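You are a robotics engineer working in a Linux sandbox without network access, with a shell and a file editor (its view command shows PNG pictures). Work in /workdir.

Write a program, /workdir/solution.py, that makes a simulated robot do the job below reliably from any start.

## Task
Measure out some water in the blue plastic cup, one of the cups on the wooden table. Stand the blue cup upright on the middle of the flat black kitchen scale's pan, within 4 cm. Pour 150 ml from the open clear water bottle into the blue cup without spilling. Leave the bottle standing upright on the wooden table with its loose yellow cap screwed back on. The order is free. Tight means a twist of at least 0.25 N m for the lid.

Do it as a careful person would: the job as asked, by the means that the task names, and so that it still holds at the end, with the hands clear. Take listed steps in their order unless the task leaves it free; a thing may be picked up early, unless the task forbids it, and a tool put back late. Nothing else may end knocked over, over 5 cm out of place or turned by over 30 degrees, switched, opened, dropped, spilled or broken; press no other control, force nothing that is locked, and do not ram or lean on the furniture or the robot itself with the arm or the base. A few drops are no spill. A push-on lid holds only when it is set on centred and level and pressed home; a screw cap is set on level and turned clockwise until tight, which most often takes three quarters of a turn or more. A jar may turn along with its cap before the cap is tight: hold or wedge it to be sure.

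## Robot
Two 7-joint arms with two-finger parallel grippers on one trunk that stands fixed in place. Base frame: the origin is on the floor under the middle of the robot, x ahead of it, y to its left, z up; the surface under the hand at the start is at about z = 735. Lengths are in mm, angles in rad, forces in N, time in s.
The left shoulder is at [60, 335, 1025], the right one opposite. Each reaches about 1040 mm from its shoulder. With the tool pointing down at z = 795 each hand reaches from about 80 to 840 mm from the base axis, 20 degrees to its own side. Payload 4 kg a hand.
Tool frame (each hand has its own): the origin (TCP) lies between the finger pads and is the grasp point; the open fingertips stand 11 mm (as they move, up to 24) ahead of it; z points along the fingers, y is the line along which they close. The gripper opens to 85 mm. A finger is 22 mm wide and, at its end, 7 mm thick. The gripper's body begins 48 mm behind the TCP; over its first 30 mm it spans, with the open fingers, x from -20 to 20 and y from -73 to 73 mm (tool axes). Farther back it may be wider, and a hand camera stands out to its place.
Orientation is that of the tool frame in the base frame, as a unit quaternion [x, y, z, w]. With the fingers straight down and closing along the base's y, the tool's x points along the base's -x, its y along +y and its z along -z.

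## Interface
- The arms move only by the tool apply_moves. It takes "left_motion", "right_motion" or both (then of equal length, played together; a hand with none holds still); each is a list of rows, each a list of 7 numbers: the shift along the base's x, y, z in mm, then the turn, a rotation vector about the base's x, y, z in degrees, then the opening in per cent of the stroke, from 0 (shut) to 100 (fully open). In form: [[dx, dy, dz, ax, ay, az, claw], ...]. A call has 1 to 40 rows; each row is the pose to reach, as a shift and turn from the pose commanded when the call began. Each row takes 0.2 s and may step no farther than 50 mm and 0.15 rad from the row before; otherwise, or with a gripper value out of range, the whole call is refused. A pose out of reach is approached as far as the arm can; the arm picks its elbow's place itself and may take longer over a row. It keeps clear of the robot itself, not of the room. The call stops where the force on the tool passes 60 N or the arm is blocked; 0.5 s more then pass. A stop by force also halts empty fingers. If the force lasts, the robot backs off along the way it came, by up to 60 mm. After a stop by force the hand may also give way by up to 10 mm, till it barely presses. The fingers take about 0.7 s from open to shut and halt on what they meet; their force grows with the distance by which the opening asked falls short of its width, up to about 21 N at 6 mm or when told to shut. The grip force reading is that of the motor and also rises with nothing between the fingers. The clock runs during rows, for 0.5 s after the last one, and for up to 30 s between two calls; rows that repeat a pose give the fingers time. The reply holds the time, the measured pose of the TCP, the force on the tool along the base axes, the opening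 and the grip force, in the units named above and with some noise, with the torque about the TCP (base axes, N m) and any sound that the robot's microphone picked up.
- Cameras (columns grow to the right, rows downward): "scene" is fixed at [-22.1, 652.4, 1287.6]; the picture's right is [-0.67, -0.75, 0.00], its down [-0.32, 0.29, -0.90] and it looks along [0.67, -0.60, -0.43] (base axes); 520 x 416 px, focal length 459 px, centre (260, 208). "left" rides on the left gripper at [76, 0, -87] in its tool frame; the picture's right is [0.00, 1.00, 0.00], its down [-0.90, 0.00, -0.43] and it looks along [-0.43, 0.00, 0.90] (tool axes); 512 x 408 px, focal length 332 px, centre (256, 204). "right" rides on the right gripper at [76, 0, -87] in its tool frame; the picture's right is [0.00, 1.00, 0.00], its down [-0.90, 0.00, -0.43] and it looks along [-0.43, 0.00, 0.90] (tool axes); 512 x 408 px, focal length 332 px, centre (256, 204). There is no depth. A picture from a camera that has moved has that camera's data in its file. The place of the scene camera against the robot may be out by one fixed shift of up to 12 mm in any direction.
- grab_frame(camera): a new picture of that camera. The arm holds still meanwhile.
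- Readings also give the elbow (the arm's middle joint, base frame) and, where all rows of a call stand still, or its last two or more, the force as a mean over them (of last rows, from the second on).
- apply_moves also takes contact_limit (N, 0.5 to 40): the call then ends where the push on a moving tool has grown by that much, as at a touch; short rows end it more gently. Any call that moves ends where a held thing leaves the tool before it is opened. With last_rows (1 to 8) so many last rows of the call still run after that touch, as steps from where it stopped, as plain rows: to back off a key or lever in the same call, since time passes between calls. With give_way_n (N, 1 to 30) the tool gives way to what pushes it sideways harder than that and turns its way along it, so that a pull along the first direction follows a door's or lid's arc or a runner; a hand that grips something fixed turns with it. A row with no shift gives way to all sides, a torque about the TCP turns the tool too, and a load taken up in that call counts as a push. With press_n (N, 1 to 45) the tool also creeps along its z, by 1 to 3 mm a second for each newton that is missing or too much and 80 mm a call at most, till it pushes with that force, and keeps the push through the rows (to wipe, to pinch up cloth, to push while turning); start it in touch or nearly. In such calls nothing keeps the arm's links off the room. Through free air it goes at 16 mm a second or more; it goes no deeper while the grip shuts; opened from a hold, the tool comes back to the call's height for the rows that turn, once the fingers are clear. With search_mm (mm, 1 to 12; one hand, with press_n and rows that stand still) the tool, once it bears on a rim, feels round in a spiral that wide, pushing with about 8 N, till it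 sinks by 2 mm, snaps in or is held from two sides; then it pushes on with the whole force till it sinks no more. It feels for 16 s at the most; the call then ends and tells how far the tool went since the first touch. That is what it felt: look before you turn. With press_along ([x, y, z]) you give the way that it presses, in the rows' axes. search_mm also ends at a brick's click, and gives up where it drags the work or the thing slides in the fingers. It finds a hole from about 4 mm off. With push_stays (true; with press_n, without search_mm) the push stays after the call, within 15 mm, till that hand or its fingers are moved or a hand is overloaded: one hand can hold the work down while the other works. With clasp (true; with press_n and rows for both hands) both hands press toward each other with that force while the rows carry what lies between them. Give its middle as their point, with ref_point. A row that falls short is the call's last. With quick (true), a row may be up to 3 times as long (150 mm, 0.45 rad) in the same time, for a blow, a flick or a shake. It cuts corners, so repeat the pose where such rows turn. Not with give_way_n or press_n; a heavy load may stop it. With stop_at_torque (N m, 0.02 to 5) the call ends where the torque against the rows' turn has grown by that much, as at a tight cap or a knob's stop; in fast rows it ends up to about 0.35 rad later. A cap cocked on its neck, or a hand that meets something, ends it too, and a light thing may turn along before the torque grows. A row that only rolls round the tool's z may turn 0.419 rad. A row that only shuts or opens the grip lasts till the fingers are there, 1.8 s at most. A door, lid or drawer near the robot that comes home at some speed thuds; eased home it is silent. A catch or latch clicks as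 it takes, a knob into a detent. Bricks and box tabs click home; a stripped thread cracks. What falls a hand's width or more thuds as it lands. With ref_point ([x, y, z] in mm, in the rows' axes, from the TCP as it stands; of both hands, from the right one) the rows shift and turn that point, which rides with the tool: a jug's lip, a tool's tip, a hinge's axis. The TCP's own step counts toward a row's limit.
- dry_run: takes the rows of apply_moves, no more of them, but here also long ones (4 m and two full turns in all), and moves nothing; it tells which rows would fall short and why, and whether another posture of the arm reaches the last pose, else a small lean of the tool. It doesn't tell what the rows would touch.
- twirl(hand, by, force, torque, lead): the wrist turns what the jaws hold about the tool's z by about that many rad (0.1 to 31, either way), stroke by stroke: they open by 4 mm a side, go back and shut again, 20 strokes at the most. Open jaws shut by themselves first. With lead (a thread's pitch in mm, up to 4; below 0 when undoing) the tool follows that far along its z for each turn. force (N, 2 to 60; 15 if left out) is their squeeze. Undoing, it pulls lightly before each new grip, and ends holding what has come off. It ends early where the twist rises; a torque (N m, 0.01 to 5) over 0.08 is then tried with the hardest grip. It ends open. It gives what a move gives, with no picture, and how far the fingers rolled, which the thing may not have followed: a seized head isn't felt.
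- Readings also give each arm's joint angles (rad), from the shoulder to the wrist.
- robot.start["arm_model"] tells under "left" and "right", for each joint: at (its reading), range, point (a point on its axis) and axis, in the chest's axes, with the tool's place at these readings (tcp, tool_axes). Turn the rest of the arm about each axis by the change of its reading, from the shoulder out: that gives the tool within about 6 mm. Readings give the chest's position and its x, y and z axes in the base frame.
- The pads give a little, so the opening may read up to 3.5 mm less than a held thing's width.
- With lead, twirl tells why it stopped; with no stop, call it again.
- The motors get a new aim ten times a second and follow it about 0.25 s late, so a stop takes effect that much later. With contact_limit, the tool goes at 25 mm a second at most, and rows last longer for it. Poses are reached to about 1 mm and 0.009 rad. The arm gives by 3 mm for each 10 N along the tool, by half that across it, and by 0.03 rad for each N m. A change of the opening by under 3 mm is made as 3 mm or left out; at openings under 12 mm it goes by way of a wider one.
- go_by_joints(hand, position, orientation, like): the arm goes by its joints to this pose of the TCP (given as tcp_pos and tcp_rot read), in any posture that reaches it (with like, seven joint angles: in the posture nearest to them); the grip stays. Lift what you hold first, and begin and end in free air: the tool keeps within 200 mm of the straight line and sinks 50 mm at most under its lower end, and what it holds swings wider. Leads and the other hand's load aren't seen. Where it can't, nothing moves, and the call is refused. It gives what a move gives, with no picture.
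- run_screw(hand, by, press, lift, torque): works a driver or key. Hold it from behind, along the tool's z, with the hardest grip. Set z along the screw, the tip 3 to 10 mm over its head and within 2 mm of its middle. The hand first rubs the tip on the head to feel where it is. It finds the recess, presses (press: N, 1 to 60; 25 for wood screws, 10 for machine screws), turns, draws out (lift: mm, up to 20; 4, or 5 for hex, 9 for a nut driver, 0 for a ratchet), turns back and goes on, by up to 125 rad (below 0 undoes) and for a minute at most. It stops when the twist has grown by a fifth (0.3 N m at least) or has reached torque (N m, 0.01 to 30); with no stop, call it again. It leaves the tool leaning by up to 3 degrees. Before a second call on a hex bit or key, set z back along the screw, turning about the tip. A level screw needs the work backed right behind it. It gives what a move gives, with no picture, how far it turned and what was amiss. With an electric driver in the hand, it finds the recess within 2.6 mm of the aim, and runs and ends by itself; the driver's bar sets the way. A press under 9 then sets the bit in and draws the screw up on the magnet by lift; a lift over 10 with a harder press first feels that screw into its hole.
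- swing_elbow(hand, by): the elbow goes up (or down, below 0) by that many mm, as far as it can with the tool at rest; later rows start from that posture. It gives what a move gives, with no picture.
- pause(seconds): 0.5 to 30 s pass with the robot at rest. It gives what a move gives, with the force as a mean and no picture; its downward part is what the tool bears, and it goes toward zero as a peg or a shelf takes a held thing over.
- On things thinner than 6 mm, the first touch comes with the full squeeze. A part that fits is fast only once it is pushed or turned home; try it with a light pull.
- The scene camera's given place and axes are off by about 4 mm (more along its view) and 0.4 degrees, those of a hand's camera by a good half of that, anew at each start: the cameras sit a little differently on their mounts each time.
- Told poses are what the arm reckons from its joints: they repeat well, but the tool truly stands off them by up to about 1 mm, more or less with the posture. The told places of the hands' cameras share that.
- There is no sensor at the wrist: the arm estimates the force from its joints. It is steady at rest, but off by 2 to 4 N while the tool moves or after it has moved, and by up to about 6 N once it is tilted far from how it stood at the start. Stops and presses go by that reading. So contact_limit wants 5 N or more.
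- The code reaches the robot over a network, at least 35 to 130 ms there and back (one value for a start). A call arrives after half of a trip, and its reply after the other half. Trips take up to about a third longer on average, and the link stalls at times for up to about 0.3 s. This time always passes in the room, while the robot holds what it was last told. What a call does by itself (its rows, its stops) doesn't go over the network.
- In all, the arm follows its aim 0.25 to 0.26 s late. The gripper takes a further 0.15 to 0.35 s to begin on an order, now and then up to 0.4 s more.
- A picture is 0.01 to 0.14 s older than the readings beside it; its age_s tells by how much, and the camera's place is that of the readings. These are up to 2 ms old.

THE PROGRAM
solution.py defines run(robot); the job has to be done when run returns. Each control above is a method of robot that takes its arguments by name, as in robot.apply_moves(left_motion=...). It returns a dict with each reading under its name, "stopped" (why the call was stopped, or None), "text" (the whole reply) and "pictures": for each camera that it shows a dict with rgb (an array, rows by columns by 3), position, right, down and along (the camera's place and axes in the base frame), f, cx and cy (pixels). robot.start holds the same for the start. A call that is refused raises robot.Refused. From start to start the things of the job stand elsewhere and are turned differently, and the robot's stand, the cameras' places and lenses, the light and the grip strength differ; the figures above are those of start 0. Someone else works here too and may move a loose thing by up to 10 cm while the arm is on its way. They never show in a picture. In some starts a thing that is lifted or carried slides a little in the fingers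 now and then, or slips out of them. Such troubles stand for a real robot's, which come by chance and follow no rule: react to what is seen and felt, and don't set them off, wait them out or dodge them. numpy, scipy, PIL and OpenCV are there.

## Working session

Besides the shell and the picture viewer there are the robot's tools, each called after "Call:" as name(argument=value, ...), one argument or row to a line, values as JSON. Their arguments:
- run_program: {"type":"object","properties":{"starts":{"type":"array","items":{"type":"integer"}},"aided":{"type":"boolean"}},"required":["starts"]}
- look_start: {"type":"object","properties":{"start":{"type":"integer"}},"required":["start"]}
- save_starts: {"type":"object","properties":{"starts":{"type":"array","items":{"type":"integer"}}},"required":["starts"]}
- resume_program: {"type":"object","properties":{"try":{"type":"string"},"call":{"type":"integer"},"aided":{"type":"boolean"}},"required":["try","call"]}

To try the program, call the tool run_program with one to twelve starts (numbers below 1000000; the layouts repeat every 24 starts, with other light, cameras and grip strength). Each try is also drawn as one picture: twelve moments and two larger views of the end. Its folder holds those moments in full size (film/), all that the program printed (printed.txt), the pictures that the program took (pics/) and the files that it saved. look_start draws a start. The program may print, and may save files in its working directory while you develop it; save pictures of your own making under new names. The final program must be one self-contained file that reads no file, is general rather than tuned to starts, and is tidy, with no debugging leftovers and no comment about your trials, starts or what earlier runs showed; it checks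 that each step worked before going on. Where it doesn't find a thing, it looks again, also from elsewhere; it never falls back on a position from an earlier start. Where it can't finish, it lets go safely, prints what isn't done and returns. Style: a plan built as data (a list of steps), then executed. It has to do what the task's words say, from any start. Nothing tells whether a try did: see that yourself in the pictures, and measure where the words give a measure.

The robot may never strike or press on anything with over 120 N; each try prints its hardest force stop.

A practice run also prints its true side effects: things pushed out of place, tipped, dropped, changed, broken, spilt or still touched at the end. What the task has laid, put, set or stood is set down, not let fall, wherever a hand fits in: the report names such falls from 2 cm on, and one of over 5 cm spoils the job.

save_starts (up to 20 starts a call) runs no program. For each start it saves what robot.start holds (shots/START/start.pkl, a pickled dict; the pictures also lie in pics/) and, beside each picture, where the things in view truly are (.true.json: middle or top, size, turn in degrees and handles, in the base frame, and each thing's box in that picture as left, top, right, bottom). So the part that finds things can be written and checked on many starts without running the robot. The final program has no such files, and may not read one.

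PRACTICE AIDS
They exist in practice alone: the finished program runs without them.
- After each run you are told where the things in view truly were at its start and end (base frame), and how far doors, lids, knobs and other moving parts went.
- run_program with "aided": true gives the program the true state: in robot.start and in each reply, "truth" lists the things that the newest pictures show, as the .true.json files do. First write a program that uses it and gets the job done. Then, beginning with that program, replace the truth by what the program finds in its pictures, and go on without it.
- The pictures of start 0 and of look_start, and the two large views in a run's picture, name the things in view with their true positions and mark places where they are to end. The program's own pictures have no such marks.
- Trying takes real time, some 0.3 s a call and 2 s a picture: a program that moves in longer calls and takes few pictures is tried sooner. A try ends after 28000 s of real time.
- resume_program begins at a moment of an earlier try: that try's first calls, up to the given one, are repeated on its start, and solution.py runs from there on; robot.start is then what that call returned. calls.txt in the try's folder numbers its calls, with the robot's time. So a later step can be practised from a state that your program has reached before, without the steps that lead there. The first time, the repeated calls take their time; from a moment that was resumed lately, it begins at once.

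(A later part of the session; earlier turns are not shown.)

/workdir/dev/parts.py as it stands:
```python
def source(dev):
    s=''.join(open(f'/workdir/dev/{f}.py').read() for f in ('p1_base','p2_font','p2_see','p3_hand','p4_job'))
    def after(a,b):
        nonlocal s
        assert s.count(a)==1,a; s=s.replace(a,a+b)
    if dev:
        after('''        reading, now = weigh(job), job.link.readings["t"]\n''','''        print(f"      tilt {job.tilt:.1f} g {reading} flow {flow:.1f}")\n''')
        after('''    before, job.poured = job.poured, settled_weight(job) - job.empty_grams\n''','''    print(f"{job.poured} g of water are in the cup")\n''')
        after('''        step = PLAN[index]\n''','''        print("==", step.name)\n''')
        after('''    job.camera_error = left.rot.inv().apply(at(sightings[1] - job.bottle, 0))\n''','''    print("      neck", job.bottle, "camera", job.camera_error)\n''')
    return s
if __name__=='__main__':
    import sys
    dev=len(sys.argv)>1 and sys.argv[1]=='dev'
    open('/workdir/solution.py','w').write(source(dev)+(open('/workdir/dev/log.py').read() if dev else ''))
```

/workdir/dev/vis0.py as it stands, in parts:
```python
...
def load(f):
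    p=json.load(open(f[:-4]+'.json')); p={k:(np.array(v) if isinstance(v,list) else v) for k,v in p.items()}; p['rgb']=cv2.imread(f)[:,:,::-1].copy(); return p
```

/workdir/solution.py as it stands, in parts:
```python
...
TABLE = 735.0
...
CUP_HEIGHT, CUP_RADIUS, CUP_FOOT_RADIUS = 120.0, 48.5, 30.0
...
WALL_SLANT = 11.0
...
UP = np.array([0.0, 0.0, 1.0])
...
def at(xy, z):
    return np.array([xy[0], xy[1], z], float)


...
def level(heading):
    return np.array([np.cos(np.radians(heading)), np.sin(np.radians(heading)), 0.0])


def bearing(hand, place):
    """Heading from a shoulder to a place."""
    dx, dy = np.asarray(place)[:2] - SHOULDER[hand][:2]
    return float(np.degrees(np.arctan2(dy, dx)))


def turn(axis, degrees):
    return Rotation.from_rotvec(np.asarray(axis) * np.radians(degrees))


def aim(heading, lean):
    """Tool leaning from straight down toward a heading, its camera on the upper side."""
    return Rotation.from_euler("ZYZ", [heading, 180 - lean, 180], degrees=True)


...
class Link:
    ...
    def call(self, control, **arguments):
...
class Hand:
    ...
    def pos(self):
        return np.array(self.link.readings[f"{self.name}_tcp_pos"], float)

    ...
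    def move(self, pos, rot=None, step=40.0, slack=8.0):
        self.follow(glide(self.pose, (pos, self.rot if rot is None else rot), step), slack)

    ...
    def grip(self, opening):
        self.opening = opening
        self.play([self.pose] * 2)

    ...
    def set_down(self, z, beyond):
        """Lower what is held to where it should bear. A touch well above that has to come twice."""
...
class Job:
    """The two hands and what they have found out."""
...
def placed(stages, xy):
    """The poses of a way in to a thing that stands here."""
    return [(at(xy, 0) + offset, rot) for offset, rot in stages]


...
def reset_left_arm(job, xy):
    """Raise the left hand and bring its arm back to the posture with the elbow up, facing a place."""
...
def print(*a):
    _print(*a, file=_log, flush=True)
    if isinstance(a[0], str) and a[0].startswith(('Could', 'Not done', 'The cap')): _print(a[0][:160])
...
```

Call:
run_program(
  starts=[27,55,56,57,58,59,60,61,62,63],
  aided=true,
)

```text
start 27: the program ran to its end; ended at 280 s after 199 calls; force stops 0; side effects: none; picture: runs/019_start27/film.png
truly, at the start (base frame, mm): blue plastic cup middle [920.0, 172.0, 795.0], turned -37.0 degrees; kitchen scale pan top [788.0, -20.0, 753.0], turned -90.0 degrees; water bottle middle [480.0, 12.0, 841.0], turned 110.0 degrees; wooden table extension top [714.0, -160.0, 735.0], turned -90.0 degrees; emergency stop button middle [575.0, 588.0, 1090.0], slid to 0.0 (shut 0.0, open 8.0); round file middle [434.0, -214.0, 747.0], turned -78.0 degrees; enable button middle [505.0, 574.0, 853.0], slid to -0.0 (shut 0.0, open 4.0); cup marked SCREWS middle [490.0, -430.0, 795.0], turned -90.0 degrees; sponge middle [670.0, -180.0, 751.0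]; kitchen scale tare button middle [684.0, -75.0, 754.0], slid to -0.0 (shut 0.0, open 2.0); lid middle [550.0, 70.0, 741.0], turned -90.0 degrees; solder spool middle [398.0, 663.0, 750.0], turned -90.0 degrees
truly, at the end (base frame, mm): blue plastic cup middle [794.0, -20.0, 813.0], turned -66.0 degrees; water bottle middle [524.0, -79.0, 841.0], turned 105.0 degrees; wooden table extension top [714.0, -160.0, 735.0], turned -90.0 degrees; lid middle [524.0, -79.0, 945.0], turned 137.0 degrees; cup marked SCREWS middle [490.0, -430.0, 795.0], turned -90.0 degrees; cup marked SPARE middle [660.0, 150.0, 795.0], turned -90.0 degrees; kitchen scale tare button middle [684.0, -75.0, 754.0], slid to -0.0 (shut 0.0, open 2.0); kitchen scale middle [770.0, -20.0, 744.0], turned -90.0 degrees; circuit board middle [660.0, -350.0, 741.0], turned -90.0 degrees; round file middle [434.0, -214.0, 747.0], turned -78.0 degrees; sponge middle [670.0, -180.0, 751.0]; angle bracket middle [450.0, 110.0, 750.0], turned -65.0 degrees
truly, parts that move: emergency stop button slides from 0 (shut) to 8 (open) mm: 0 at the start, 0 to 0 on the way, 0 at the end; enable button slides from 0 (shut) to 4 (open) mm: -0 at the start, -0 to -0 on the way, -0 at the end; kitchen scale tare button slides from 0 (shut) to 2 (open) mm: -0 at the start, -0 to -0 on the way, -0 at the end; station power switch turns from -10 (shut) to 10 (open) degrees: -10 at the start, -10 to -10 on the way, -10 at the end; temperature dial turns from 0 (shut) to 270 (open) degrees: 0 at the start, 0 to 0 on the way, 0 at the end
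The cap is on the bottle and the cup holds 149 g of water.

start 55: the program ran to its end; ended at 281 s after 219 calls; force stops 0; side effects: none; picture: runs/019_start55/film.png
truly, at the start (base frame, mm): blue plastic cup middle [1007.0, 53.0, 795.0], turned 56.0 degrees; kitchen scale pan top [788.0, -70.0, 753.0], turned -90.0 degrees; water bottle middle [442.0, -82.0, 841.0], turned -156.0 degrees; wooden table extension top [714.0, -210.0, 735.0], turned -90.0 degrees; angle bracket middle [450.0, 60.0, 750.0], turned -65.0 degrees; round file middle [434.0, -264.0, 747.0], turned -78.0 degrees
truly, at the end (base frame, mm): blue plastic cup middle [791.0, -71.0, 813.0], turned 16.0 degrees; water bottle middle [485.0, -118.0, 841.0], turned -158.0 degrees; wooden table extension top [714.0, -210.0, 735.0], turned -90.0 degrees; lid middle [485.0, -118.0, 945.0], turned 16.0 degrees; cup marked SPARE middle [660.0, 100.0, 795.0], turned -90.0 degrees; cup marked SCREWS middle [490.0, -480.0, 795.0], turned -90.0 degrees; kitchen scale tare button middle [684.0, -125.0, 754.0], slid to -0.0 (shut 0.0, open 2.0); kitchen scale middle [770.0, -70.0, 744.0], turned -90.0 degrees; round file middle [434.0, -264.0, 747.0], turned -78.0 degrees; circuit board middle [660.0, -400.0, 741.0], turned -90.0 degrees; sponge middle [670.0, -230.0, 751.0]; angle bracket middle [450.0, 60.0, 750.0], turned -65.0 degrees
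truly, parts that move: emergency stop button slides from 0 (shut) to 8 (open) mm: 0 at the start, 0 to 0 on the way, 0 at the end; kitchen scale tare button slides from 0 (shut) to 2 (open) mm: -0 at the start, -0 to -0 on the way, -0 at the end; station power switch turns from -10 (shut) to 10 (open) degrees: -10 at the start, -10 to -10 on the way, -10 at the end; temperature dial turns from 0 (shut) to 270 (open) degrees: 0 at the start, 0 to 0 on the way, 0 at the end
Could not weigh the empty cup: the blue cup stands too far from the middle of the pan
The cap is on the bottle and the cup holds 151 g of water.

start 56: the program ran to its end; ended at 259 s after 195 calls; force stops 0; side effects: none; picture: runs/019_start56/film.png
truly, at the start (base frame, mm): blue plastic cup middle [828.0, 160.0, 795.0], turned 91.0 degrees; kitchen scale pan top [788.0, -70.0, 753.0], turned -90.0 degrees; water bottle middle [435.0, -89.0, 841.0], turned 28.0 degrees; wooden table extension top [714.0, -210.0, 735.0], turned -90.0 degrees; emergency stop button middle [575.0, 538.0, 1090.0], slid to 0.0 (shut 0.0, open 8.0); enable button middle [505.0, 524.0, 853.0], slid to -0.0 (shut 0.0, open 4.0); round file middle [434.0, -264.0, 747.0], turned -78.0 degrees; solder spool middle [398.0, 613.0, 750.0], turned -90.0 degrees
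truly, at the end (base frame, mm): blue plastic cup middle [796.0, -63.0, 813.0], turned 63.0 degrees; water bottle middle [485.0, -117.0, 841.0], turned 26.0 degrees; wooden table extension top [714.0, -210.0, 735.0], turned -90.0 degrees; lid middle [485.0, -117.0, 945.0], turned 16.0 degrees; cup marked SPARE middle [660.0, 100.0, 795.0], turned -90.0 degrees; cup marked SCREWS middle [490.0, -480.0, 795.0], turned -90.0 degrees; kitchen scale tare button middle [684.0, -125.0, 754.0], slid to -0.0 (shut 0.0, open 2.0); kitchen scale middle [770.0, -70.0, 744.0], turned -90.0 degrees; round file middle [434.0, -264.0, 747.0], turned -78.0 degrees; circuit board middle [660.0, -400.0, 741.0], turned -90.0 degrees; sponge middle [670.0, -230.0, 751.0]; angle bracket middle [450.0, 60.0, 750.0], turned -65.0 degrees
truly, parts that move: emergency stop button slides from 0 (shut) to 8 (open) mm: 0 at the start, 0 to 0 on the way, 0 at the end; enable button slides from 0 (shut) to 4 (open) mm: -0 at the start, -0 to -0 on the way, -0 at the end; kitchen scale tare button slides from 0 (shut) to 2 (open) mm: -0 at the start, -0 to -0 on the way, -0 at the end; station power switch turns from -10 (shut) to 10 (open) degrees: -10 at the start, -10 to -10 on the way, -10 at the end
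The cap is on the bottle and the cup holds 149 g of water.

start 57: the program ran to its end; ended at 288 s after 201 calls; force stops 0; side effects: none; picture: runs/019_start57/film.png
truly, at the start (base frame, mm): blue plastic cup middle [809.0, 119.0, 795.0], turned -94.0 degrees; kitchen scale pan top [738.0, -70.0, 753.0], turned -90.0 degrees; water bottle middle [361.0, -69.0, 841.0], turned -115.0 degrees; wooden table extension top [664.0, -210.0, 735.0], turned -90.0 degrees; cup marked SPARE middle [610.0, 100.0, 795.0], turned -90.0 degrees; angle bracket middle [400.0, 60.0, 750.0], turned -65.0 degrees; lid middle [500.0, 20.0, 741.0], turned -90.0 degrees; round file middle [384.0, -264.0, 747.0], turned -78.0 degrees; enable button middle [455.0, 524.0, 853.0], slid to -0.0 (shut 0.0, open 4.0)
truly, at the end (base frame, mm): blue plastic cup middle [739.0, -72.0, 813.0], turned -120.0 degrees; kitchen scale pan top [738.0, -70.0, 753.0], turned -90.0 degrees; water bottle middle [475.0, -130.0, 841.0], turned -135.0 degrees; wooden table extension top [664.0, -210.0, 735.0], turned -90.0 degrees; lid middle [475.0, -130.0, 945.0], turned 12.0 degrees; cup marked SPARE middle [610.0, 100.0, 795.0], turned -90.0 degrees; cup marked SCREWS middle [440.0, -480.0, 795.0], turned -90.0 degrees; kitchen scale tare button middle [634.0, -125.0, 754.0], slid to -0.0 (shut 0.0, open 2.0); kitchen scale middle [720.0, -70.0, 744.0], turned -90.0 degrees; circuit board middle [610.0, -400.0, 741.0], turned -90.0 degrees; sponge middle [620.0, -230.0, 751.0]; round file middle [384.0, -264.0, 747.0], turned -78.0 degrees; soldering iron middle [753.0, -360.0, 784.0], turned -90.0 degrees; angle bracket middle [400.0, 60.0, 750.0], turned -65.0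 degrees
truly, parts that move: enable button slides from 0 (shut) to 4 (open) mm: -0 at the start, -0 to -0 on the way, -0 at the end; kitchen scale tare button slides from 0 (shut) to 2 (open) mm: -0 at the start, -0 to -0 on the way, -0 at the end; station power switch turns from -10 (shut) to 10 (open) degrees: -10 at the start, -10 to -10 on the way, -10 at the end
The cap is on the bottle and the cup holds 151 g of water.

start 58: the program ran to its end; ended at 242 s after 192 calls; force stops 0; side effects: none; picture: runs/019_start58/film.png
truly, at the start (base frame, mm): blue plastic cup middle [894.0, 174.0, 795.0], turned -170.0 degrees; kitchen scale pan top [788.0, -70.0, 753.0], turned -90.0 degrees; water bottle middle [554.0, -148.0, 841.0], turned -45.0 degrees; wooden table extension top [714.0, -210.0, 735.0], turned -90.0 degrees; round file middle [434.0, -264.0, 747.0], turned -78.0 degrees; emergency stop button middle [575.0, 538.0, 1090.0], slid to 0.0 (shut 0.0, open 8.0); angle bracket middle [450.0, 60.0, 750.0], turned -65.0 degrees; cup marked SPARE middle [660.0, 100.0, 795.0], turned -90.0 degrees; lid middle [550.0, 20.0, 741.0], turned -90.0 degrees; cup marked SCREWS middle [490.0, -480.0, 795.0], turned -90.0 degrees
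truly, at the end (base frame, mm): blue plastic cup middle [796.0, -72.0, 813.0], turned 157.0 degrees; water bottle middle [485.0, -118.0, 841.0], turned -31.0 degrees; wooden table extension top [714.0, -210.0, 735.0], turned -90.0 degrees; lid middle [485.0, -118.0, 945.0], turned 16.0 degrees; cup marked SPARE middle [660.0, 100.0, 795.0], turned -90.0 degrees; cup marked SCREWS middle [490.0, -480.0, 795.0], turned -90.0 degrees; kitchen scale tare button middle [684.0, -125.0, 754.0], slid to -0.0 (shut 0.0, open 2.0); kitchen scale middle [770.0, -70.0, 744.0], turned -90.0 degrees; round file middle [434.0, -264.0, 747.0], turned -78.0 degrees; circuit board middle [660.0, -400.0, 741.0], turned -90.0 degrees; sponge middle [670.0, -230.0, 751.0]; angle bracket middle [450.0, 60.0, 750.0], turned -65.0 degrees
truly, parts that move: emergency stop button slides from 0 (shut) to 8 (open) mm: 0 at the start, 0 to 0 on the way, 0 at the end; kitchen scale tare button slides from 0 (shut) to 2 (open) mm: -0 at the start, -0 to -0 on the way, -0 at the end; station power switch turns from -10 (shut) to 10 (open) degrees: -10 at the start, -10 to -10 on the way, -10 at the end; temperature dial turns from 0 (shut) to 270 (open) degrees: 0 at the start, 0 to 0 on the way, 0 at the end
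The cap is on the bottle and the cup holds 148 g of water.

start 59: the program ran to its end; ended at 246 s after 194 calls; force stops 0; side effects: none; picture: runs/019_start59/film.png
truly, at the start (base frame, mm): blue plastic cup middle [786.0, 209.0, 795.0], turned -8.0 degrees; kitchen scale pan top [738.0, -70.0, 753.0], turned -90.0 degrees; water bottle middle [553.0, -59.0, 841.0], turned 111.0 degrees; wooden table extension top [664.0, -210.0, 735.0], turned -90.0 degrees; emergency stop button middle [525.0, 538.0, 1090.0], slid to 0.0 (shut 0.0, open 8.0); round file middle [384.0, -264.0, 747.0], turned -78.0 degrees; cup marked SPARE middle [610.0, 100.0, 795.0], turned -90.0 degrees; kitchen scale tare button middle [634.0, -125.0, 754.0], slid to -0.0 (shut 0.0, open 2.0); sponge middle [620.0, -230.0, 751.0]; lid middle [500.0, 20.0, 741.0], turned -90.0 degrees; angle bracket middle [400.0, 60.0, 750.0], turned -65.0 degrees; cup marked SCREWS middle [440.0, -480.0, 795.0], turned -90.0 degrees; drive cabinet middle [657.0, 513.0, 905.0], turned -73.0 degrees
truly, at the end (base frame, mm): blue plastic cup middle [743.0, -73.0, 813.0], turned -40.0 degrees; water bottle middle [469.0, -131.0, 841.0], turned 146.0 degrees; wooden table extension top [664.0, -210.0, 735.0], turned -90.0 degrees; lid middle [469.0, -131.0, 945.0], turned 17.0 degrees; cup marked SPARE middle [610.0, 100.0, 795.0], turned -90.0 degrees; cup marked SCREWS middle [440.0, -480.0, 795.0], turned -90.0 degrees; kitchen scale tare button middle [634.0, -125.0, 754.0], slid to -0.0 (shut 0.0, open 2.0); kitchen scale middle [720.0, -70.0, 744.0], turned -90.0 degrees; circuit board middle [610.0, -400.0, 741.0], turned -90.0 degrees; sponge middle [620.0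, -230.0, 751.0]; round file middle [384.0, -264.0, 747.0], turned -78.0 degrees; soldering iron middle [753.0, -360.0, 784.0], turned -90.0 degrees; angle bracket middle [400.0, 60.0, 750.0], turned -65.0 degrees
truly, parts that move: emergency stop button slides from 0 (shut) to 8 (open) mm: 0 at the start, 0 to 0 on the way, 0 at the end; kitchen scale tare button slides from 0 (shut) to 2 (open) mm: -0 at the start, -0 to -0 on the way, -0 at the end; station power switch turns from -10 (shut) to 10 (open) degrees: -10 at the start, -10 to -10 on the way, -10 at the end
The cap is on the bottle and the cup holds 151 g of water.

start 60: the program ran to its end; ended at 250 s after 188 calls; force stops 0; side effects: none; picture: runs/019_start60/film.png
truly, at the start (base frame, mm): blue plastic cup middle [975.0, 256.0, 795.0], turned 169.0 degrees; kitchen scale pan top [838.0, 30.0, 753.0], turned -90.0 degrees; water bottle middle [602.0, -104.0, 841.0], turned 116.0 degrees; wooden table extension top [764.0, -110.0, 735.0], turned -90.0 degrees; round file middle [484.0, -164.0, 747.0], turned -78.0 degrees; cup marked SCREWS middle [540.0, -380.0, 795.0], turned -90.0 degrees; angle bracket middle [500.0, 160.0, 750.0], turned -65.0 degrees
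truly, at the end (base frame, mm): blue plastic cup middle [844.0, 22.0, 813.0], turned 135.0 degrees; kitchen scale pan top [838.0, 30.0, 753.0], turned -90.0 degrees; water bottle middle [565.0, -30.0, 841.0], turned 132.0 degrees; wooden table extension top [764.0, -110.0, 735.0], turned -90.0 degrees; lid middle [565.0, -30.0, 945.0], turned 152.0 degrees; cup marked SCREWS middle [540.0, -380.0, 795.0], turned -90.0 degrees; cup marked SPARE middle [710.0, 200.0, 795.0], turned -90.0 degrees; kitchen scale tare button middle [734.0, -25.0, 754.0], slid to -0.0 (shut 0.0, open 2.0); kitchen scale middle [820.0, 30.0, 744.0], turned -90.0 degrees; sponge middle [720.0, -130.0, 751.0]; circuit board middle [710.0, -300.0, 741.0], turned -90.0 degrees; round file middle [484.0, -164.0, 747.0], turned -78.0 degrees; angle bracket middle [500.0, 160.0, 750.0], turned -65.0 degrees
truly, parts that move: kitchen scale tare button slides from 0 (shut) to 2 (open) mm: -0 at the start, -0 to -0 on the way, -0 at the end; station power switch turns from -10 (shut) to 10 (open) degrees: -10 at the start, -10 to -10 on the way, -10 at the end; temperature dial turns from 0 (shut) to 270 (open) degrees: 0 at the start, 0 to 0 on the way, 0 at the end
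The cap is on the bottle and the cup holds 151 g of water.

start 61: the program ran to its end; ended at 253 s after 194 calls; force stops 0; side effects: none; picture: runs/019_start61/film.png
truly, at the start (base frame, mm): blue plastic cup middle [874.0, 256.0, 795.0], turned 30.0 degrees; kitchen scale pan top [788.0, -20.0, 753.0], turned -90.0 degrees; water bottle middle [522.0, -92.0, 841.0], turned -4.0 degrees; wooden table extension top [714.0, -160.0, 735.0], turned -90.0 degrees; enable button middle [505.0, 574.0, 853.0], slid to -0.0 (shut 0.0, open 4.0); solder spool middle [398.0, 663.0, 750.0], turned -90.0 degrees; round file middle [434.0, -214.0, 747.0], turned -78.0 degrees; cabinet mains switch middle [509.0, 573.0, 762.0], turned to 10.0 degrees (shut -10.0, open 10.0)
truly, at the end (base frame, mm): blue plastic cup middle [786.0, -26.0, 813.0], turned -3.0 degrees; water bottle middle [526.0, -79.0, 841.0], turned -4.0 degrees; wooden table extension top [714.0, -160.0, 735.0], turned -90.0 degrees; lid middle [526.0, -79.0, 945.0], turned 137.0 degrees; cup marked SCREWS middle [490.0, -430.0, 795.0], turned -90.0 degrees; cup marked SPARE middle [660.0, 150.0, 795.0], turned -90.0 degrees; kitchen scale tare button middle [684.0, -75.0, 754.0], slid to -0.0 (shut 0.0, open 2.0); kitchen scale middle [770.0, -20.0, 744.0], turned -90.0 degrees; circuit board middle [660.0, -350.0, 741.0], turned -90.0 degrees; round file middle [434.0, -214.0, 747.0], turned -78.0 degrees; sponge middle [670.0, -180.0, 751.0]; angle bracket middle [450.0, 110.0, 750.0], turned -65.0 degrees
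truly, parts that move: enable button slides from 0 (shut) to 4 (open) mm: -0 at the start, -0 to -0 on the way, -0 at the end; cabinet mains switch turns from -10 (shut) to 10 (open) degrees: 10 at the start, 10 to 10 on the way, 10 at the end; kitchen scale tare button slides from 0 (shut) to 2 (open) mm: -0 at the start, -0 to -0 on the way, -0 at the end; station power switch turns from -10 (shut) to 10 (open) degrees: -10 at the start, -10 to -10 on the way, -10 at the end
The cap is on the bottle and the cup holds 149 g of water.

start 62: the program ran to its end; ended at 250 s after 192 calls; force stops 0; side effects: none; picture: runs/019_start62/film.png
truly, at the start (base frame, mm): blue plastic cup middle [953.0, 147.0, 795.0], turned 87.0 degrees; kitchen scale pan top [788.0, -20.0, 753.0], turned -90.0 degrees; water bottle middle [432.0, -1.0, 841.0], turned -175.0 degrees; wooden table extension top [714.0, -160.0, 735.0], turned -90.0 degrees; round file middle [434.0, -214.0, 747.0], turned -78.0 degrees; angle bracket middle [450.0, 110.0, 750.0], turned -65.0 degrees; cup marked SPARE middle [660.0, 150.0, 795.0], turned -90.0 degrees; cup marked SCREWS middle [490.0, -430.0, 795.0], turned -90.0 degrees; lid middle [550.0, 70.0, 741.0], turned -90.0 degrees; emergency stop button middle [575.0, 588.0, 1090.0], slid to 0.0 (shut 0.0, open 8.0); sponge middle [670.0, -180.0, 751.0]
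truly, at the end (base frame, mm): blue plastic cup middle [790.0, -26.0, 813.0], turned 54.0 degrees; water bottle middle [525.0, -79.0, 841.0], turned 171.0 degrees; wooden table extension top [714.0, -160.0, 735.0], turned -90.0 degrees; lid middle [525.0, -79.0, 945.0], turned 137.0 degrees; cup marked SCREWS middle [490.0, -430.0, 795.0], turned -90.0 degrees; cup marked SPARE middle [660.0, 150.0, 795.0], turned -90.0 degrees; kitchen scale tare button middle [684.0, -75.0, 754.0], slid to -0.0 (shut 0.0, open 2.0); kitchen scale middle [770.0, -20.0, 744.0], turned -90.0 degrees; circuit board middle [660.0, -350.0, 741.0], turned -90.0 degrees; round file middle [434.0, -214.0, 747.0], turned -78.0 degrees; sponge middle [670.0, -180.0, 751.0]; angle bracket middle [450.0, 110.0, 750.0], turned -65.0 degrees
truly, parts that move: emergency stop button slides from 0 (shut) to 8 (open) mm: 0 at the start, 0 to 0 on the way, 0 at the end; kitchen scale tare button slides from 0 (shut) to 2 (open) mm: -0 at the start, -0 to -0 on the way, -0 at the end; temperature dial turns from 0 (shut) to 270 (open) degrees: 0 at the start, 0 to 0 on the way, 0 at the end
The cap is on the bottle and the cup holds 150 g of water.

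start 63: the program ran to its end; ended at 270 s after 196 calls; force stops 0; side effects: none; picture: runs/019_start63/film.png
truly, at the start (base frame, mm): blue plastic cup middle [871.0, 164.0, 795.0], turned -74.0 degrees; kitchen scale pan top [788.0, -20.0, 753.0], turned -90.0 degrees; water bottle middle [597.0, -38.0, 841.0], turned -165.0 degrees; wooden table extension top [714.0, -160.0, 735.0], turned -90.0 degrees; round file middle [434.0, -214.0, 747.0], turned -78.0 degrees; angle bracket middle [450.0, 110.0, 750.0], turned -65.0 degrees; cup marked SCREWS middle [490.0, -430.0, 795.0], turned -90.0 degrees; cup marked SPARE middle [660.0, 150.0, 795.0], turned -90.0 degrees; emergency stop button middle [575.0, 588.0, 1090.0], slid to 0.0 (shut 0.0, open 8.0); lid middle [550.0, 70.0, 741.0], turned -90.0 degrees
truly, at the end (base frame, mm): blue plastic cup middle [794.0, -27.0, 813.0], turned -125.0 degrees; kitchen scale pan top [788.0, -20.0, 753.0], turned -90.0 degrees; water bottle middle [525.0, -77.0, 841.0], turned -154.0 degrees; wooden table extension top [714.0, -160.0, 735.0], turned -90.0 degrees; lid middle [525.0, -77.0, 945.0], turned 142.0 degrees; cup marked SCREWS middle [490.0, -430.0, 795.0], turned -90.0 degrees; cup marked SPARE middle [660.0, 150.0, 795.0], turned -90.0 degrees; kitchen scale tare button middle [684.0, -75.0, 754.0], slid to -0.0 (shut 0.0, open 2.0); kitchen scale middle [770.0, -20.0, 744.0], turned -90.0 degrees; circuit board middle [660.0, -350.0, 741.0], turned -90.0 degrees; round file middle [434.0, -214.0, 747.0], turned -78.0 degrees; sponge middle [670.0, -180.0, 751.0]; angle bracket middle [450.0, 110.0, 750.0], turned -65.0 degrees
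truly, parts that move: emergency stop button slides from 0 (shut) to 8 (open) mm: 0 at the start, 0 to 0 on the way, 0 at the end; kitchen scale tare button slides from 0 (shut) to 2 (open) mm: -0 at the start, -0 to -0 on the way, -0 at the end; station power switch turns from -10 (shut) to 10 (open) degrees: -10 at the start, -10 to -10 on the way, -10 at the end; temperature dial turns from 0 (shut) to 270 (open) degrees: 0 at the start, 0 to 0 on the way, 0 at the end
The cap is on the bottle and the cup holds 149 g of water.
```

```bash
cd /workdir/dev; python3 summ2.py 019 | sed 's/STOP [0-9]* apply L stopped in row 3 (left hand): it sank and bears again, or is held from two sides; the comm//; s/the left tool went since the first touch//' | cut -c1-330; sed -n '/== pick up the blue/,/Could not weigh/p' ../runs/019_start55/log.txt | cut -c1-175 | head -40
```

```text
019_start27 pour ['149'] SEARCH;  {'': [-2.5, 0.2, -6.3]}; roll 4.346 z 964.4
019_start55 pour ['151'] Could not weigh the empty cup: the blue cup stands too far from the middle of the pan; roll 4.52 z 963.7
019_start56 pour ['149'] SEARCH; roll 4.503 z 965.5
019_start57 pour ['151'] SEARCH;  {'': [-3.0, -2.7, -6.3]}; roll 4.52 z 963.3
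019_start58 pour ['148'] roll 4.52 z 965.2
019_start59 pour ['151'] roll 4.52 z 964.7
019_start60 pour ['151'] roll 4.346 z 963.1
019_start61 pour ['149'] roll 4.346 z 962.7
019_start62 pour ['150'] roll 4.346 z 964.5
019_start63 pour ['149'] MOVED blue  [871. 164. 795.]->[861. 237. 795.] @20; MOVED blue  [861. 237. 795.]->[858. 259. 795.] @24; SEARCH;  {'': [-3.6, 0.6, -6.4]}; roll 4.346 z 961.2
== pick up the blue cup
13 go_by L 0  t 33.5 [859.9, 98.6, 1124.9] gap 85.2 F [-2.2, 0.6, -0.6] q [ 0.4  0.7  0.4  0.9 -0.4  0.7  0.2] e [ 323  216 1333]  
14 apply L 1  t 34.2 [859.3, 98.2, 1124.8] gap 85.2 F [-1.8, -0.3, -0.8] q [ 0.4  0.7  0.4  0.9 -0.4  0.7  0.2] e [ 323  219 1334]  
15 look left 
16 apply L 9  t 36.8 [948.6, 17.7, 947.7] gap 37.9 F [-0.1, 0.2, -1.8] q [ 0.5  1.1  0.3  1.  -0.4 -0.2  0.3] e [ 398  152 1202]  
17 apply L 1  t 37.6 [948.7, 17.9, 947.9] gap 37.9 F [-0.2, 0.0, -1.7] q [ 0.5  1.1  0.3  1.  -0.4 -0.2  0.3] e [ 398  152 1202]  
18 look left 
19 apply L 4  t 39.2 [979.6, 10.7, 898.6] gap 37.9 F [-0.3, 1.0, -0.8] q [ 0.5  1.3  0.3  0.8 -0.5 -0.1  0.3] e [ 420  144 1138]  
20 look left 
21 apply L 3  t 40.5 [993.9, 8.0, 860.3] gap 37.9 F [0.0, 0.1, -0.4] q [ 0.5  1.4  0.4  0.6 -0.5 -0.1  0.3] e [ 431  143 1092]  
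22 look left 
23 apply L 2  t 42.2 [994.7, 8.1, 860.8] gap 8.4 F [-0.6, 0.8, -1.0] q [ 0.5  1.4  0.4  0.6 -0.5 -0.1  0.3] e [ 431  143 1090]  
24 apply L 4  t 43.6 [994.3, 8.1, 895.7] gap 6.8 F [0.6, 0.0, -3.7] q [ 0.5  1.3  0.4  0.6 -0.5 -0.   0.3] e [ 426  143 1115]  
== stand the cup on the scale
25 apply L 16  t 47.4 [768.0, -102.6, 896.5] gap 6.8 F [0.3, 3.0, -0.7] q [ 0.6  1.   0.   1.5 -0.3 -0.6  0.3] e [ 349  127 1253]  
26 apply L 5 {'contact_limit': 6} t 48.7 [767.7, -103.1, 893.4] gap 6.8 F [-0.3, 2.1, 0.1] q [ 0.6  1.   0.   1.5 -0.3 -0.6  0.3] e [ 350  126 1251] stopped in row 4 (left han
27 apply L 4 {'contact_limit': 6} t 50.1 [768.2, -102.9, 893.3] gap 6.8 F [-0.4, 0.8, 0.4] q [ 0.6  1.   0.   1.5 -0.3 -0.6  0.3] e [ 351  126 1251] stopped in row 4 (left han
28 apply L 2  t 51.6 [768.2, -102.9, 893.1] gap 37.9 F [-0.6, 0.9, -0.8] q [ 0.6  1.   0.   1.5 -0.3 -0.6  0.3] e [ 350  126 1251]  
29 apply L 6  t 53.4 [725.2, -82.0, 965.0] gap 37.9 F [0.6, 0.2, -2.3] q [ 0.7  0.8  0.1  1.7 -0.3 -0.6  0.4] e [ 303  151 1318]  
== weigh the empty cup
30 apply L 6  t 55.1 [623.2, 7.5, 960.3] gap 84.8 F [2.4, -0.7, -0.9] q [ 0.4  0.6 -0.1  2.1 -0.1 -0.7  0.1] e [ 279  240 1373]  
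31 look left  [blue  [782.0, -96.0, 813.0] 0]
32 apply L 6  t 57.3 [669.0, 57.7, 968.8] gap 84.8 F [0.1, 1.4, -0.2] q [-0.5  1.  -1.   1.8  1.  -0.1  0. ] e [ 357  509 1263]  
33 look left 
34 apply L 1  t 58.3 [667.6, 57.4, 967.3] gap 84.8 F [0.5, 1.6, -0.3] q [-0.5  1.  -1.   1.8  1.  -0.1  0. ] e [ 357  509 1264]  
35 look left 
Could not weigh the empty cup: the blue cup stands too far from the middle of the pan
== pick up the blue cup
36 apply L 5  t 60.2 [646.8, 88.2, 1026.4] gap 84.8 F [1.2, -0.3, -1.4] q [-0.7  1.  -1.3  1.8  1.   0.1  0. ] e [ 318  561 1265]  
37 apply L 9  t 62.6 [646.5, 86.8, 1125.7] gap 84.8 F [-0.6, -0.8, -2.5] q [-0.2  0.5 -1.   1.4  0.7  0.8 -0.5] e [ 241  382 1401]  
38 go_by L 0  t 66.8 [695.9, -45.7, 1125.3] gap 84.8 F [0.9, 1.1, -1.3] q [ 0.7  0.6  0.3  1.1 -0.3  0.8  0.2] e [ 239  185 1377]  
39 apply L 1  t 67.6 [696.9, -45.6, 1125.3] gap 84.8 F [0.9, 0.5, -0.8] q [ 0.7  0.6  0.3  1.1 -0.3  0.8  0.2] e [ 240  185 1377]  
40 look left 
41 apply L 7  t 69.9 [736.3, -137.6, 976.8] gap 38.4 F [-2.2, -0.5, -1.8] q [ 0.9  1.   0.5  0.7 -0.1  1.  -0.2] e [ 290   54 1244]  
42 apply L 1  t 70.6 [736.4, -136.7, 978.0] gap 38.4 F [-1.0, -1.1, -2.7] q [ 0.9  1.   0.6  0.7 -0.1  1.  -0.2] e [ 290   53 1242]  
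43 look left 
44 apply L 5  t 72.4 [756.7, -139.2, 911.3] gap 38.4 F [-1.4, -0.8, 0.5] q [ 0.9  1.1  0.5  0.7 -0.1  0.9 -0.3] e [ 310   45 1206]  
45 look left 
46 apply L 3  t 73.7 [764.6, -139.6, 867.7] gap 38.4 F [-1.8, -1.5, -0.2] q [ 0.9  1.2  0.5  0.7 -0.1  0.8 -0.3] e [ 320   39 1183]  
47 look left 
```

```bash
cd /workdir/dev; cat > x4.py <<'EOF'
def run(robot):
    job=Job(robot); job.left.opening=0
    def cup():
        o=job.link.call('grab_frame',camera='left'); print('   ',[(t['name'],t['centre'],t.get('yaw'),t.get('tilt')) for t in o['truth'] if 'blue' in t['name']], job.left.pos)
        o=job.link.call('grab_frame',camera='scene')
    cup()
    job.left.move(job.left.pos+10*UP); cup()
    job.link.call('pause',seconds=2); cup()
EOF
python3 - <<'EOF'
import parts
s=parts.source(False)+open('x4.py').read()
open('../solution.py','w').write(s)
EOF
grep -h "contact_limit" ../runs/01[89]*/log.txt | grep " L " | grep -v "gap 3[01]" | awk '{print $1,$9,$10,$11,$13,$NF}' | tr '\n' ';' | cut -c1-1500
```

```text
26 [770.5, -55.9, 870.1] 8.7 1258];26 [827.2, -57.9, 869.4] 9.8 1193];26 [768.8, -111.1, 877.2] 9.9 c;26 [766.4, -59.8, 866.8] 7.9 1214];26 [773.8, -53.5, 868.6] 8.7 1257];26 [720.9, -52.7, 868.6] 7.6 c;26 [716.2, -104.8, 866.1] 7.6 1209];28 [769.9, -57.0, 870.2] 7.6 1213];26 [772.7, -56.7, 868.8] 9.2 1256];26 [767.7, -103.1, 893.4] 6.8 c;27 [768.2, -102.9, 893.3] 6.8 c;51 [767.8, -106.0, 870.4] 9.2 1223];26 [772.5, -100.5, 869.3] 8.5 1205];40 [714.2, -108.7, 868.4] 8.0 1232];26 [774.5, -106.2, 870.0] 9.6 1221];26 [718.3, -110.2, 867.2] 7.5 1205];26 [825.3, -7.1, 877.0] 9.6 c;26 [766.7, -57.6, 871.3] 8.7 1232];28 [768.8, -55.6, 875.9] 9.9 c;35 [766.7, -57.4, 872.7] 7.2 c;
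```

Call:
resume_program(
  try="019_start55",
  call=25,
  aided=true,
)

```text
start 55: the program ran to its end; ended at 51 s after 8 calls; force stops 0; side effects: cup is still touched; picture: runs/020_start55/film.png
truly, at the start (base frame, mm): blue plastic cup middle [1007.0, 53.0, 795.0], turned 56.0 degrees; kitchen scale pan top [788.0, -70.0, 753.0], turned -90.0 degrees; water bottle middle [442.0, -82.0, 841.0], turned -156.0 degrees; wooden table extension top [714.0, -210.0, 735.0], turned -90.0 degrees; angle bracket middle [450.0, 60.0, 750.0], turned -65.0 degrees; round file middle [434.0, -264.0, 747.0], turned -78.0 degrees
truly, at the end (base frame, mm): blue plastic cup middle [790.0, -80.0, 830.0], turned 31.0 degrees; kitchen scale pan top [788.0, -70.0, 753.0], turned -90.0 degrees; water bottle middle [442.0, -82.0, 841.0], turned -156.0 degrees; wooden table extension top [714.0, -210.0, 735.0], turned -90.0 degrees; kitchen scale middle [770.0, -70.0, 744.0], turned -90.0 degrees; kitchen scale tare button middle [684.0, -125.0, 754.0], slid to -0.0 (shut 0.0, open 2.0); sponge middle [670.0, -230.0, 751.0]; brass wool tip cleaner middle [840.0, -265.0, 750.0], turned -90.0 degrees; cup marked SPARE middle [660.0, 100.0, 795.0], turned -90.0 degrees; soldering iron middle [803.0, -360.0, 784.0], turned -90.0 degrees; lid middle [550.0, 20.0, 741.0], turned -90.0 degrees; iron rest middle [820.0, -360.0, 763.0], turned -90.0 degrees; circuit board middle [660.0, -400.0, 741.0], turned -90.0 degrees; cup marked SCREWS middle [490.0, -480.0, 795.0], turned -90.0 degrees; iron cord middle [990.0, -337.0, 742.0]; angle bracket middle [450.0, 60.0, 750.0], turned -65.0 degrees
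truly, parts that move: emergency stop button slides from 0 (shut) to 8 (open) mm: 0 at the start, 0 to 0 on the way, 0 at the end; kitchen scale tare button slides from 0 (shut) to 2 (open) mm: -0 at the start, -0 to -0 on the way, -0 at the end
    [('blue plastic cup', [790.0, -80.0, 821.0], 31.0, 14)] [ 768.  -102.5  896.5]
    [('blue plastic cup', [790.0, -80.0, 831.0], 31.0, 14)] [ 768.1 -102.7  906. ]
    [('blue plastic cup', [790.0, -80.0, 830.0], 31.0, 14)] [ 768.1 -102.5  905.8]
```

```bash
cd /workdir/dev; python3 - <<'EOF'
import re,glob,pickle,numpy as np
from scipy.spatial.transform import Rotation
for d in sorted(glob.glob('/workdir/runs/0[01]*_*')):
    out=[]
    for f in sorted(glob.glob(d+'/v0[2-5]*.pkl')):
        p=pickle.load(open(f,'rb')); l=p['last']
        for t in p.get('truth') or []:
            if t['name']=='blue plastic cup' and 3<l['left_finger_gap']<16:
                r=Rotation.from_quat(l['left_tcp_rot']); z=r.apply([0,0,1]); 
                out.append((round(np.degrees(np.arccos(-z[2]))),l['left_finger_gap'],t.get('tilt'),r.inv().apply(np.array(t['centre'])-l['left_tcp_pos']).round().tolist(), round(t['centre'][2]-l['left_tcp_pos'][2])))
    if out and d[-12:]>'/008': print(d[14:],out[:2])
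EOF
grep -h -A1 "apply L 2 .* gap [0-9]\.[0-9] \|apply L 2 .* gap 1[0-5]\.[0-9] " ../runs/01[89]*/log.txt | grep -o "gap [0-9.]*" | awk '{printf "%s ", $2} NR%2==0{printf "| "}'
```

```text
011_start0 [(36, 8.6, 4, [-33.0, -29.0, 57.0], -59), (37, 8.6, 4, [-35.0, -29.0, 58.0], -60)]
011_start19 [(23, 7.6, 0, [-19.0, -33.0, 57.0], -53), (23, 7.6, 0, [-19.0, -33.0, 57.0], -53)]
011_start23 [(27, 8.4, 1, [-25.0, -31.0, 56.0], -54), (27, 8.4, 2, [-25.0, -31.0, 57.0], -54)]
011_start4 [(23, 7.6, 2, [-20.0, -31.0, 59.0], -55), (23, 7.6, 2, [-19.0, -31.0, 58.0], -54)]
011_start7 [(66, 8.9, 2, [-63.0, -31.0, 34.0], -64), (66, 8.9, 3, [-64.0, -31.0, 34.0], -65)]
011_start9 [(27, 8.4, 1, [-24.0, -31.0, 55.0], -53), (27, 8.4, 1, [-25.0, -31.0, 55.0], -53)]
012_start26 [(27, 8.1, 0, [-23.0, -30.0, 57.0], -54), (27, 8.1, 1, [-23.0, -30.0, 57.0], -54)]
012_start29 [(23, 7.8, 1, [-19.0, -31.0, 58.0], -53), (22, 7.8, 2, [-19.0, -30.0, 58.0], -54)]
012_start36 [(51, 9.8, 4, [-48.0, -27.0, 49.0], -61), (51, 9.8, 5, [-47.0, -27.0, 49.0], -61)]
012_start41 [(50, 9.6, 4, [-48.0, -26.0, 49.0], -62), (51, 9.6, 4, [-49.0, -27.0, 49.0], -62)]
012_start44 [(23, 8.1, 2, [-19.0, -30.0, 57.0], -53), (23, 8.1, 2, [-20.0, -31.0, 57.0], -54)]
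012_start45 [(23, 7.8, 2, [-20.0, -30.0, 56.0], -53), (23, 7.8, 2, [-20.0, -30.0, 57.0], -54)]
012_start46 [(27, 8.5, 1, [-24.0, -31.0, 56.0], -54), (27, 8.5, 1, [-25.0, -31.0, 57.0], -55)]
012_start47 [(27, 8.4, 1, [-25.0, -31.0, 54.0], -53), (27, 8.4, 1, [-24.0, -32.0, 55.0], -53)]
014_start30 [(27, 8.4, 2, [-24.0, -30.0, 56.0], -54), (27, 8.4, 2, [-24.0, -30.0, 56.0], -54)]
014_start32 [(41, 9.6, 1, [-38.0, -31.0, 51.0], -56), (41, 9.6, 2, [-38.0, -30.0, 51.0], -57)]
014_start34 [(36, 9.1, 3, [-33.0, -30.0, 54.0], -56), (37, 9.1, 3, [-34.0, -30.0, 54.0], -57)]
014_start35 [(23, 7.5, 1, [-19.0, -31.0, 57.0], -53), (23, 7.5, 2, [-19.0, -31.0, 57.0], -53)]
014_start37 [(27, 8.5, 3, [-23.0, -29.0, 56.0], -54), (27, 8.5, 3, [-24.0, -30.0, 56.0], -54)]
014_start38 [(51, 9.9, 4, [-47.0, -26.0, 48.0], -61), (51, 9.6, 4, [-48.0, -27.0, 48.0], -61)]
014_start39 [(27, 8.4, 2, [-24.0, -31.0, 57.0], -55), (28, 8.4, 2, [-25.0, -31.0, 57.0], -55)]
014_start40 [(23, 8.0, 1, [-19.0, -33.0, 56.0], -52), (23, 8.0, 1, [-20.0, -32.0, 57.0], -53)]
014_start42 [(46, 9.7, 4, [-43.0, -28.0, 50.0], -60), (46, 9.7, 3, [-43.0, -28.0, 50.0], -59)]
8.7 8.7 | 10.1 9.8 | 10.5 9.6 | 7.9 7.9 | 8.7 8.7 | 7.6 7.6 | 7.6 7.6 | 8.4 8.4 | 9.2 9.2 | 8.4 6.8 | 9.6 9.2 | 8.5 8.5 | 8.0 8.0 | 9.6 9.6 | 8.0 8.0 | 10.0 9.6 | 8.7 8.7 | 10.4 9.9 | 8.0 7.2 | 
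```

```bash
cd /workdir/runs/020_start55; ls pics | head; python3 -c "
import cv2,glob,numpy as np
fs=sorted(glob.glob('pics/*.png')); a=[f for f in fs if 'left' in f][-1]; b=[f for f in fs if 'scene' in f][-1]
A=cv2.imread(a);B=cv2.imread(b); h=min(len(A),len(B)); cv2.imwrite('/workdir/dev/g.png',np.hstack([A[:h],B[:h]]))"
```

```text
034_left.json
034_left.png
035_scene.json
035_scene.png
037_left.json
037_left.png
038_scene.json
038_scene.png
040_left.json
040_left.png
```

View /workdir/dev/g.png

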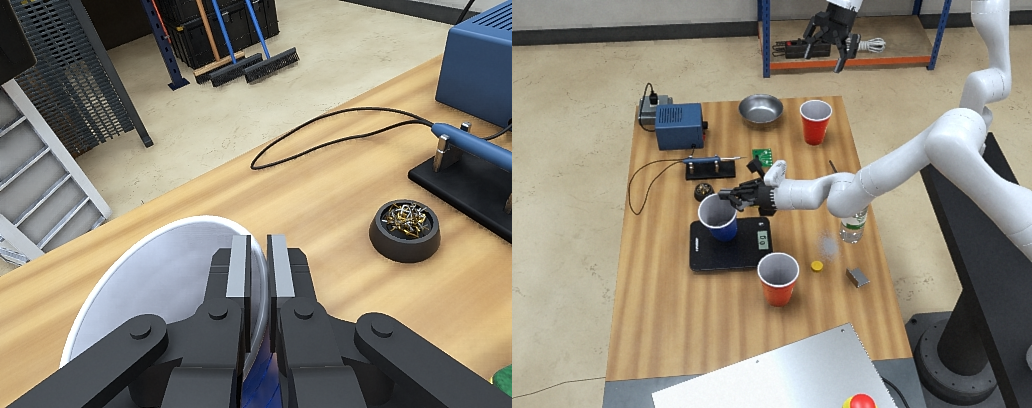

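```bash
cd /workdir/dev; cat > x4.py <<'EOF'
def run(robot):
    job=Job(robot); left=job.left
    def cup():
        o=job.link.call('grab_frame',camera='left')
        for t in o['truth']:
            if 'blue' in t['name']: return np.array(t['centre']),t.get('tilt')
        return None,None
    xy=np.array([1007.,53.])
    for lean,depth in ((70,-6),(70,-3),(70,0),(70,3),(65,-4),(65,-1),(65,2),(60,-2),(60,2),(70,-6)):
        heading=bearing('left',xy)+0
        rot = turn(level(heading), WALL_SLANT) * aim(heading, lean)
        pinch = 46.5 * level(heading - 90) + (TABLE + CUP_HEIGHT - depth) * UP
        st=placed([(pinch - back * rot.apply(UP) + up * UP, rot) for back, up in ((50, 70), (15, 32), (0, 0))],xy)
        left.opening=38
        try:
            for p in st: left.move(*p,step=25,slack=15)
            short=left.pos-st[-1][0]
            c0,t0=cup()
            left.grip(0); g0=left.gap; c1,t1=cup(); p=left.pos
            left.move(p+45*UP,step=15); left.move(p+45*UP+[-100,-50,0],step=25); left.move(p+45*UP,step=25); g1=left.gap; c2,t2=cup()
            left.set_down(p[2],0.5); dz=left.pos[2]-p[2]; left.grip(38); left.move(*st[1]); left.move(*st[0]); c3,t3=cup()
            f=lambda c: None if c is None else (c-at(xy,795)).round().tolist()
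            print(lean,depth,'short',short.round(1),'before',f(c0),t0,'grip',g0,f(c1),t1,'lift',g1,f(c2),t2,'down',round(dz,1),'after',f(c3),t3)
            if c3 is not None: xy=c3[:2]
        except Trouble as e: print(lean,depth,e)
EOF
python3 - <<'EOF'
import parts
s=parts.source(False)+open('x4.py').read()
open('../solution.py','w').write(s)
EOF
```

```text
(no output)
```

Call:
resume_program(
  try="019_start55",
  call=17,
  aided=true,
)

```text
start 55: the program ran to its end; ended at 148 s after 87 calls; force stops 0; side effects: none; picture: runs/021_start55/film.png
truly, at the start (base frame, mm): blue plastic cup middle [1007.0, 53.0, 795.0], turned 56.0 degrees; kitchen scale pan top [788.0, -70.0, 753.0], turned -90.0 degrees; water bottle middle [442.0, -82.0, 841.0], turned -156.0 degrees; wooden table extension top [714.0, -210.0, 735.0], turned -90.0 degrees; angle bracket middle [450.0, 60.0, 750.0], turned -65.0 degrees; round file middle [434.0, -264.0, 747.0], turned -78.0 degrees
truly, at the end (base frame, mm): blue plastic cup middle [1028.0, -14.0, 795.0], turned -18.0 degrees; kitchen scale pan top [788.0, -70.0, 753.0], turned -90.0 degrees; water bottle middle [442.0, -82.0, 841.0], turned -156.0 degrees; wooden table extension top [714.0, -210.0, 735.0], turned -90.0 degrees; kitchen scale middle [770.0, -70.0, 744.0], turned -90.0 degrees; brass wool tip cleaner middle [840.0, -265.0, 750.0], turned -90.0 degrees; kitchen scale tare button middle [684.0, -125.0, 754.0], slid to -0.0 (shut 0.0, open 2.0); iron cord middle [990.0, -337.0, 742.0]; cup marked SCREWS middle [490.0, -480.0, 795.0], turned -90.0 degrees; cup marked SPARE middle [660.0, 100.0, 795.0], turned -90.0 degrees; soldering iron middle [803.0, -360.0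, 784.0], turned -90.0 degrees; sponge middle [670.0, -230.0, 751.0]; iron rest middle [820.0, -360.0, 763.0], turned -90.0 degrees; round file middle [434.0, -264.0, 747.0], turned -78.0 degrees; circuit board middle [660.0, -400.0, 741.0], turned -90.0 degrees
truly, parts that move: emergency stop button slides from 0 (shut) to 8 (open) mm: 0 at the start, 0 to 0 on the way, 0 at the end; kitchen scale tare button slides from 0 (shut) to 2 (open) mm: -0 at the start, -0 to -0 on the way, -0 at the end; station power switch turns from -10 (shut) to 10 (open) degrees: -10 at the start, -10 to -10 on the way, -10 at the end
70 -6 short [-0.4  0.2  0.7] before [0.0, 0.0, 0.0] 0 grip 7.9 [5.0, -1.0, 0.0] 1 lift 6.8 [5.0, -19.0, 34.0] 15 down 15.1 after [0.0, -35.0, 0.0] 0
70 -3 the left hand fell short of its aim
70 0 short [-0.  -2.1  6.4] before [2.0, -33.0, 3.0] 10 grip 0.0 [6.0, -21.0, -2.0] 0 lift 0.0 [6.0, -20.0, 0.0] 0 down 3.0 after [14.0, -22.0, 0.0] 0
70 3 short [-0.6  0.1  1.2] before [2.0, -1.0, -1.0] 0 grip 14.4 [0.0, -2.0, 1.0] 3 lift 10.8 [6.0, -10.0, 40.0] 7 down 6.7 after [4.0, -15.0, 0.0] 0
65 -4 the left hand fell short of its aim
65 -1 the left hand fell short of its aim
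65 2 the left hand fell short of its aim
60 -2 the left hand fell short of its aim
60 2 the left hand fell short of its aim
70 -6 short [-3.7  1.1 10.6] before [0.0, 0.0, 0.0] 0 grip 6.5 [10.0, 1.0, 3.0] 7 lift 6.0 [10.0, 0.0, 47.0] 6 down 0.2 after [3.0, 5.0, 0.0] 0
```

```bash
cd /workdir/dev; cat > x4.py <<'EOF'
def run(robot):
    job=Job(robot); left=job.left
    def cup():
        o=job.link.call('grab_frame',camera='left')
        for t in o['truth']:
            if 'blue' in t['name']: return np.array(t['centre']),t.get('tilt')
        return None,None
    xy=np.array([1007.,53.]); home=np.array([945.,120.])
    for lean,depth,slant in ((70,0,11),(70,-6,11),(70,-3,11),(70,0,11),(70,3,11),(70,6,11),(70,0,5),(70,0,17),(70,-6,17),(60,-2,11),(60,2,11),(60,6,11),(50,2,11),(50,6,11),(50,10,11)):
        heading=bearing('left',xy)+0
        rot = turn(level(heading), slant) * aim(heading, lean)
        pinch = 46.5 * level(heading - 90) + (TABLE + CUP_HEIGHT - depth) * UP
        st=placed([(pinch - back * rot.apply(UP) + up * UP, rot) for back, up in ((50, 70), (15, 32), (0, 0))],xy)
        left.opening=38
        try:
            for p in st: left.move(*p,step=25,slack=15)
            short=left.pos-st[-1][0]
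            c0,t0=cup()
            left.grip(0); g0=left.gap; c1,t1=cup(); p=left.pos+at(home-xy,0); xy0=xy; xy=home
            left.move(left.pos+45*UP,step=15); left.move(p+45*UP+[-100,-50,0],step=25); left.move(p+45*UP,step=25); g1=left.gap; c2,t2=cup()
            left.set_down(p[2],0.5); dz=left.pos[2]-p[2]; left.grip(38); left.move(left.pos+st[1][0]-st[2][0]); left.move(left.pos+st[0][0]-st[1][0]); c3,t3=cup()
            f=lambda c,xy: None if c is None else (c-at(xy,795)).round().astype(int).tolist()
            print(lean,depth,slant,'short',short.round(),'before',f(c0,xy0),t0,'grip',g0,f(c1,xy0),t1,'lift',g1,f(c2,xy),t2,'down',round(dz),'after',f(c3,xy))
            if c3 is not None: xy=c3[:2]
            reset_left_arm(job,xy)
        except Trouble as e: print(lean,depth,e); break
EOF
python3 - <<'EOF'
import parts
s=parts.source(False)+open('x4.py').read()
open('../solution.py','w').write(s)
EOF
```

```text
(no output)
```

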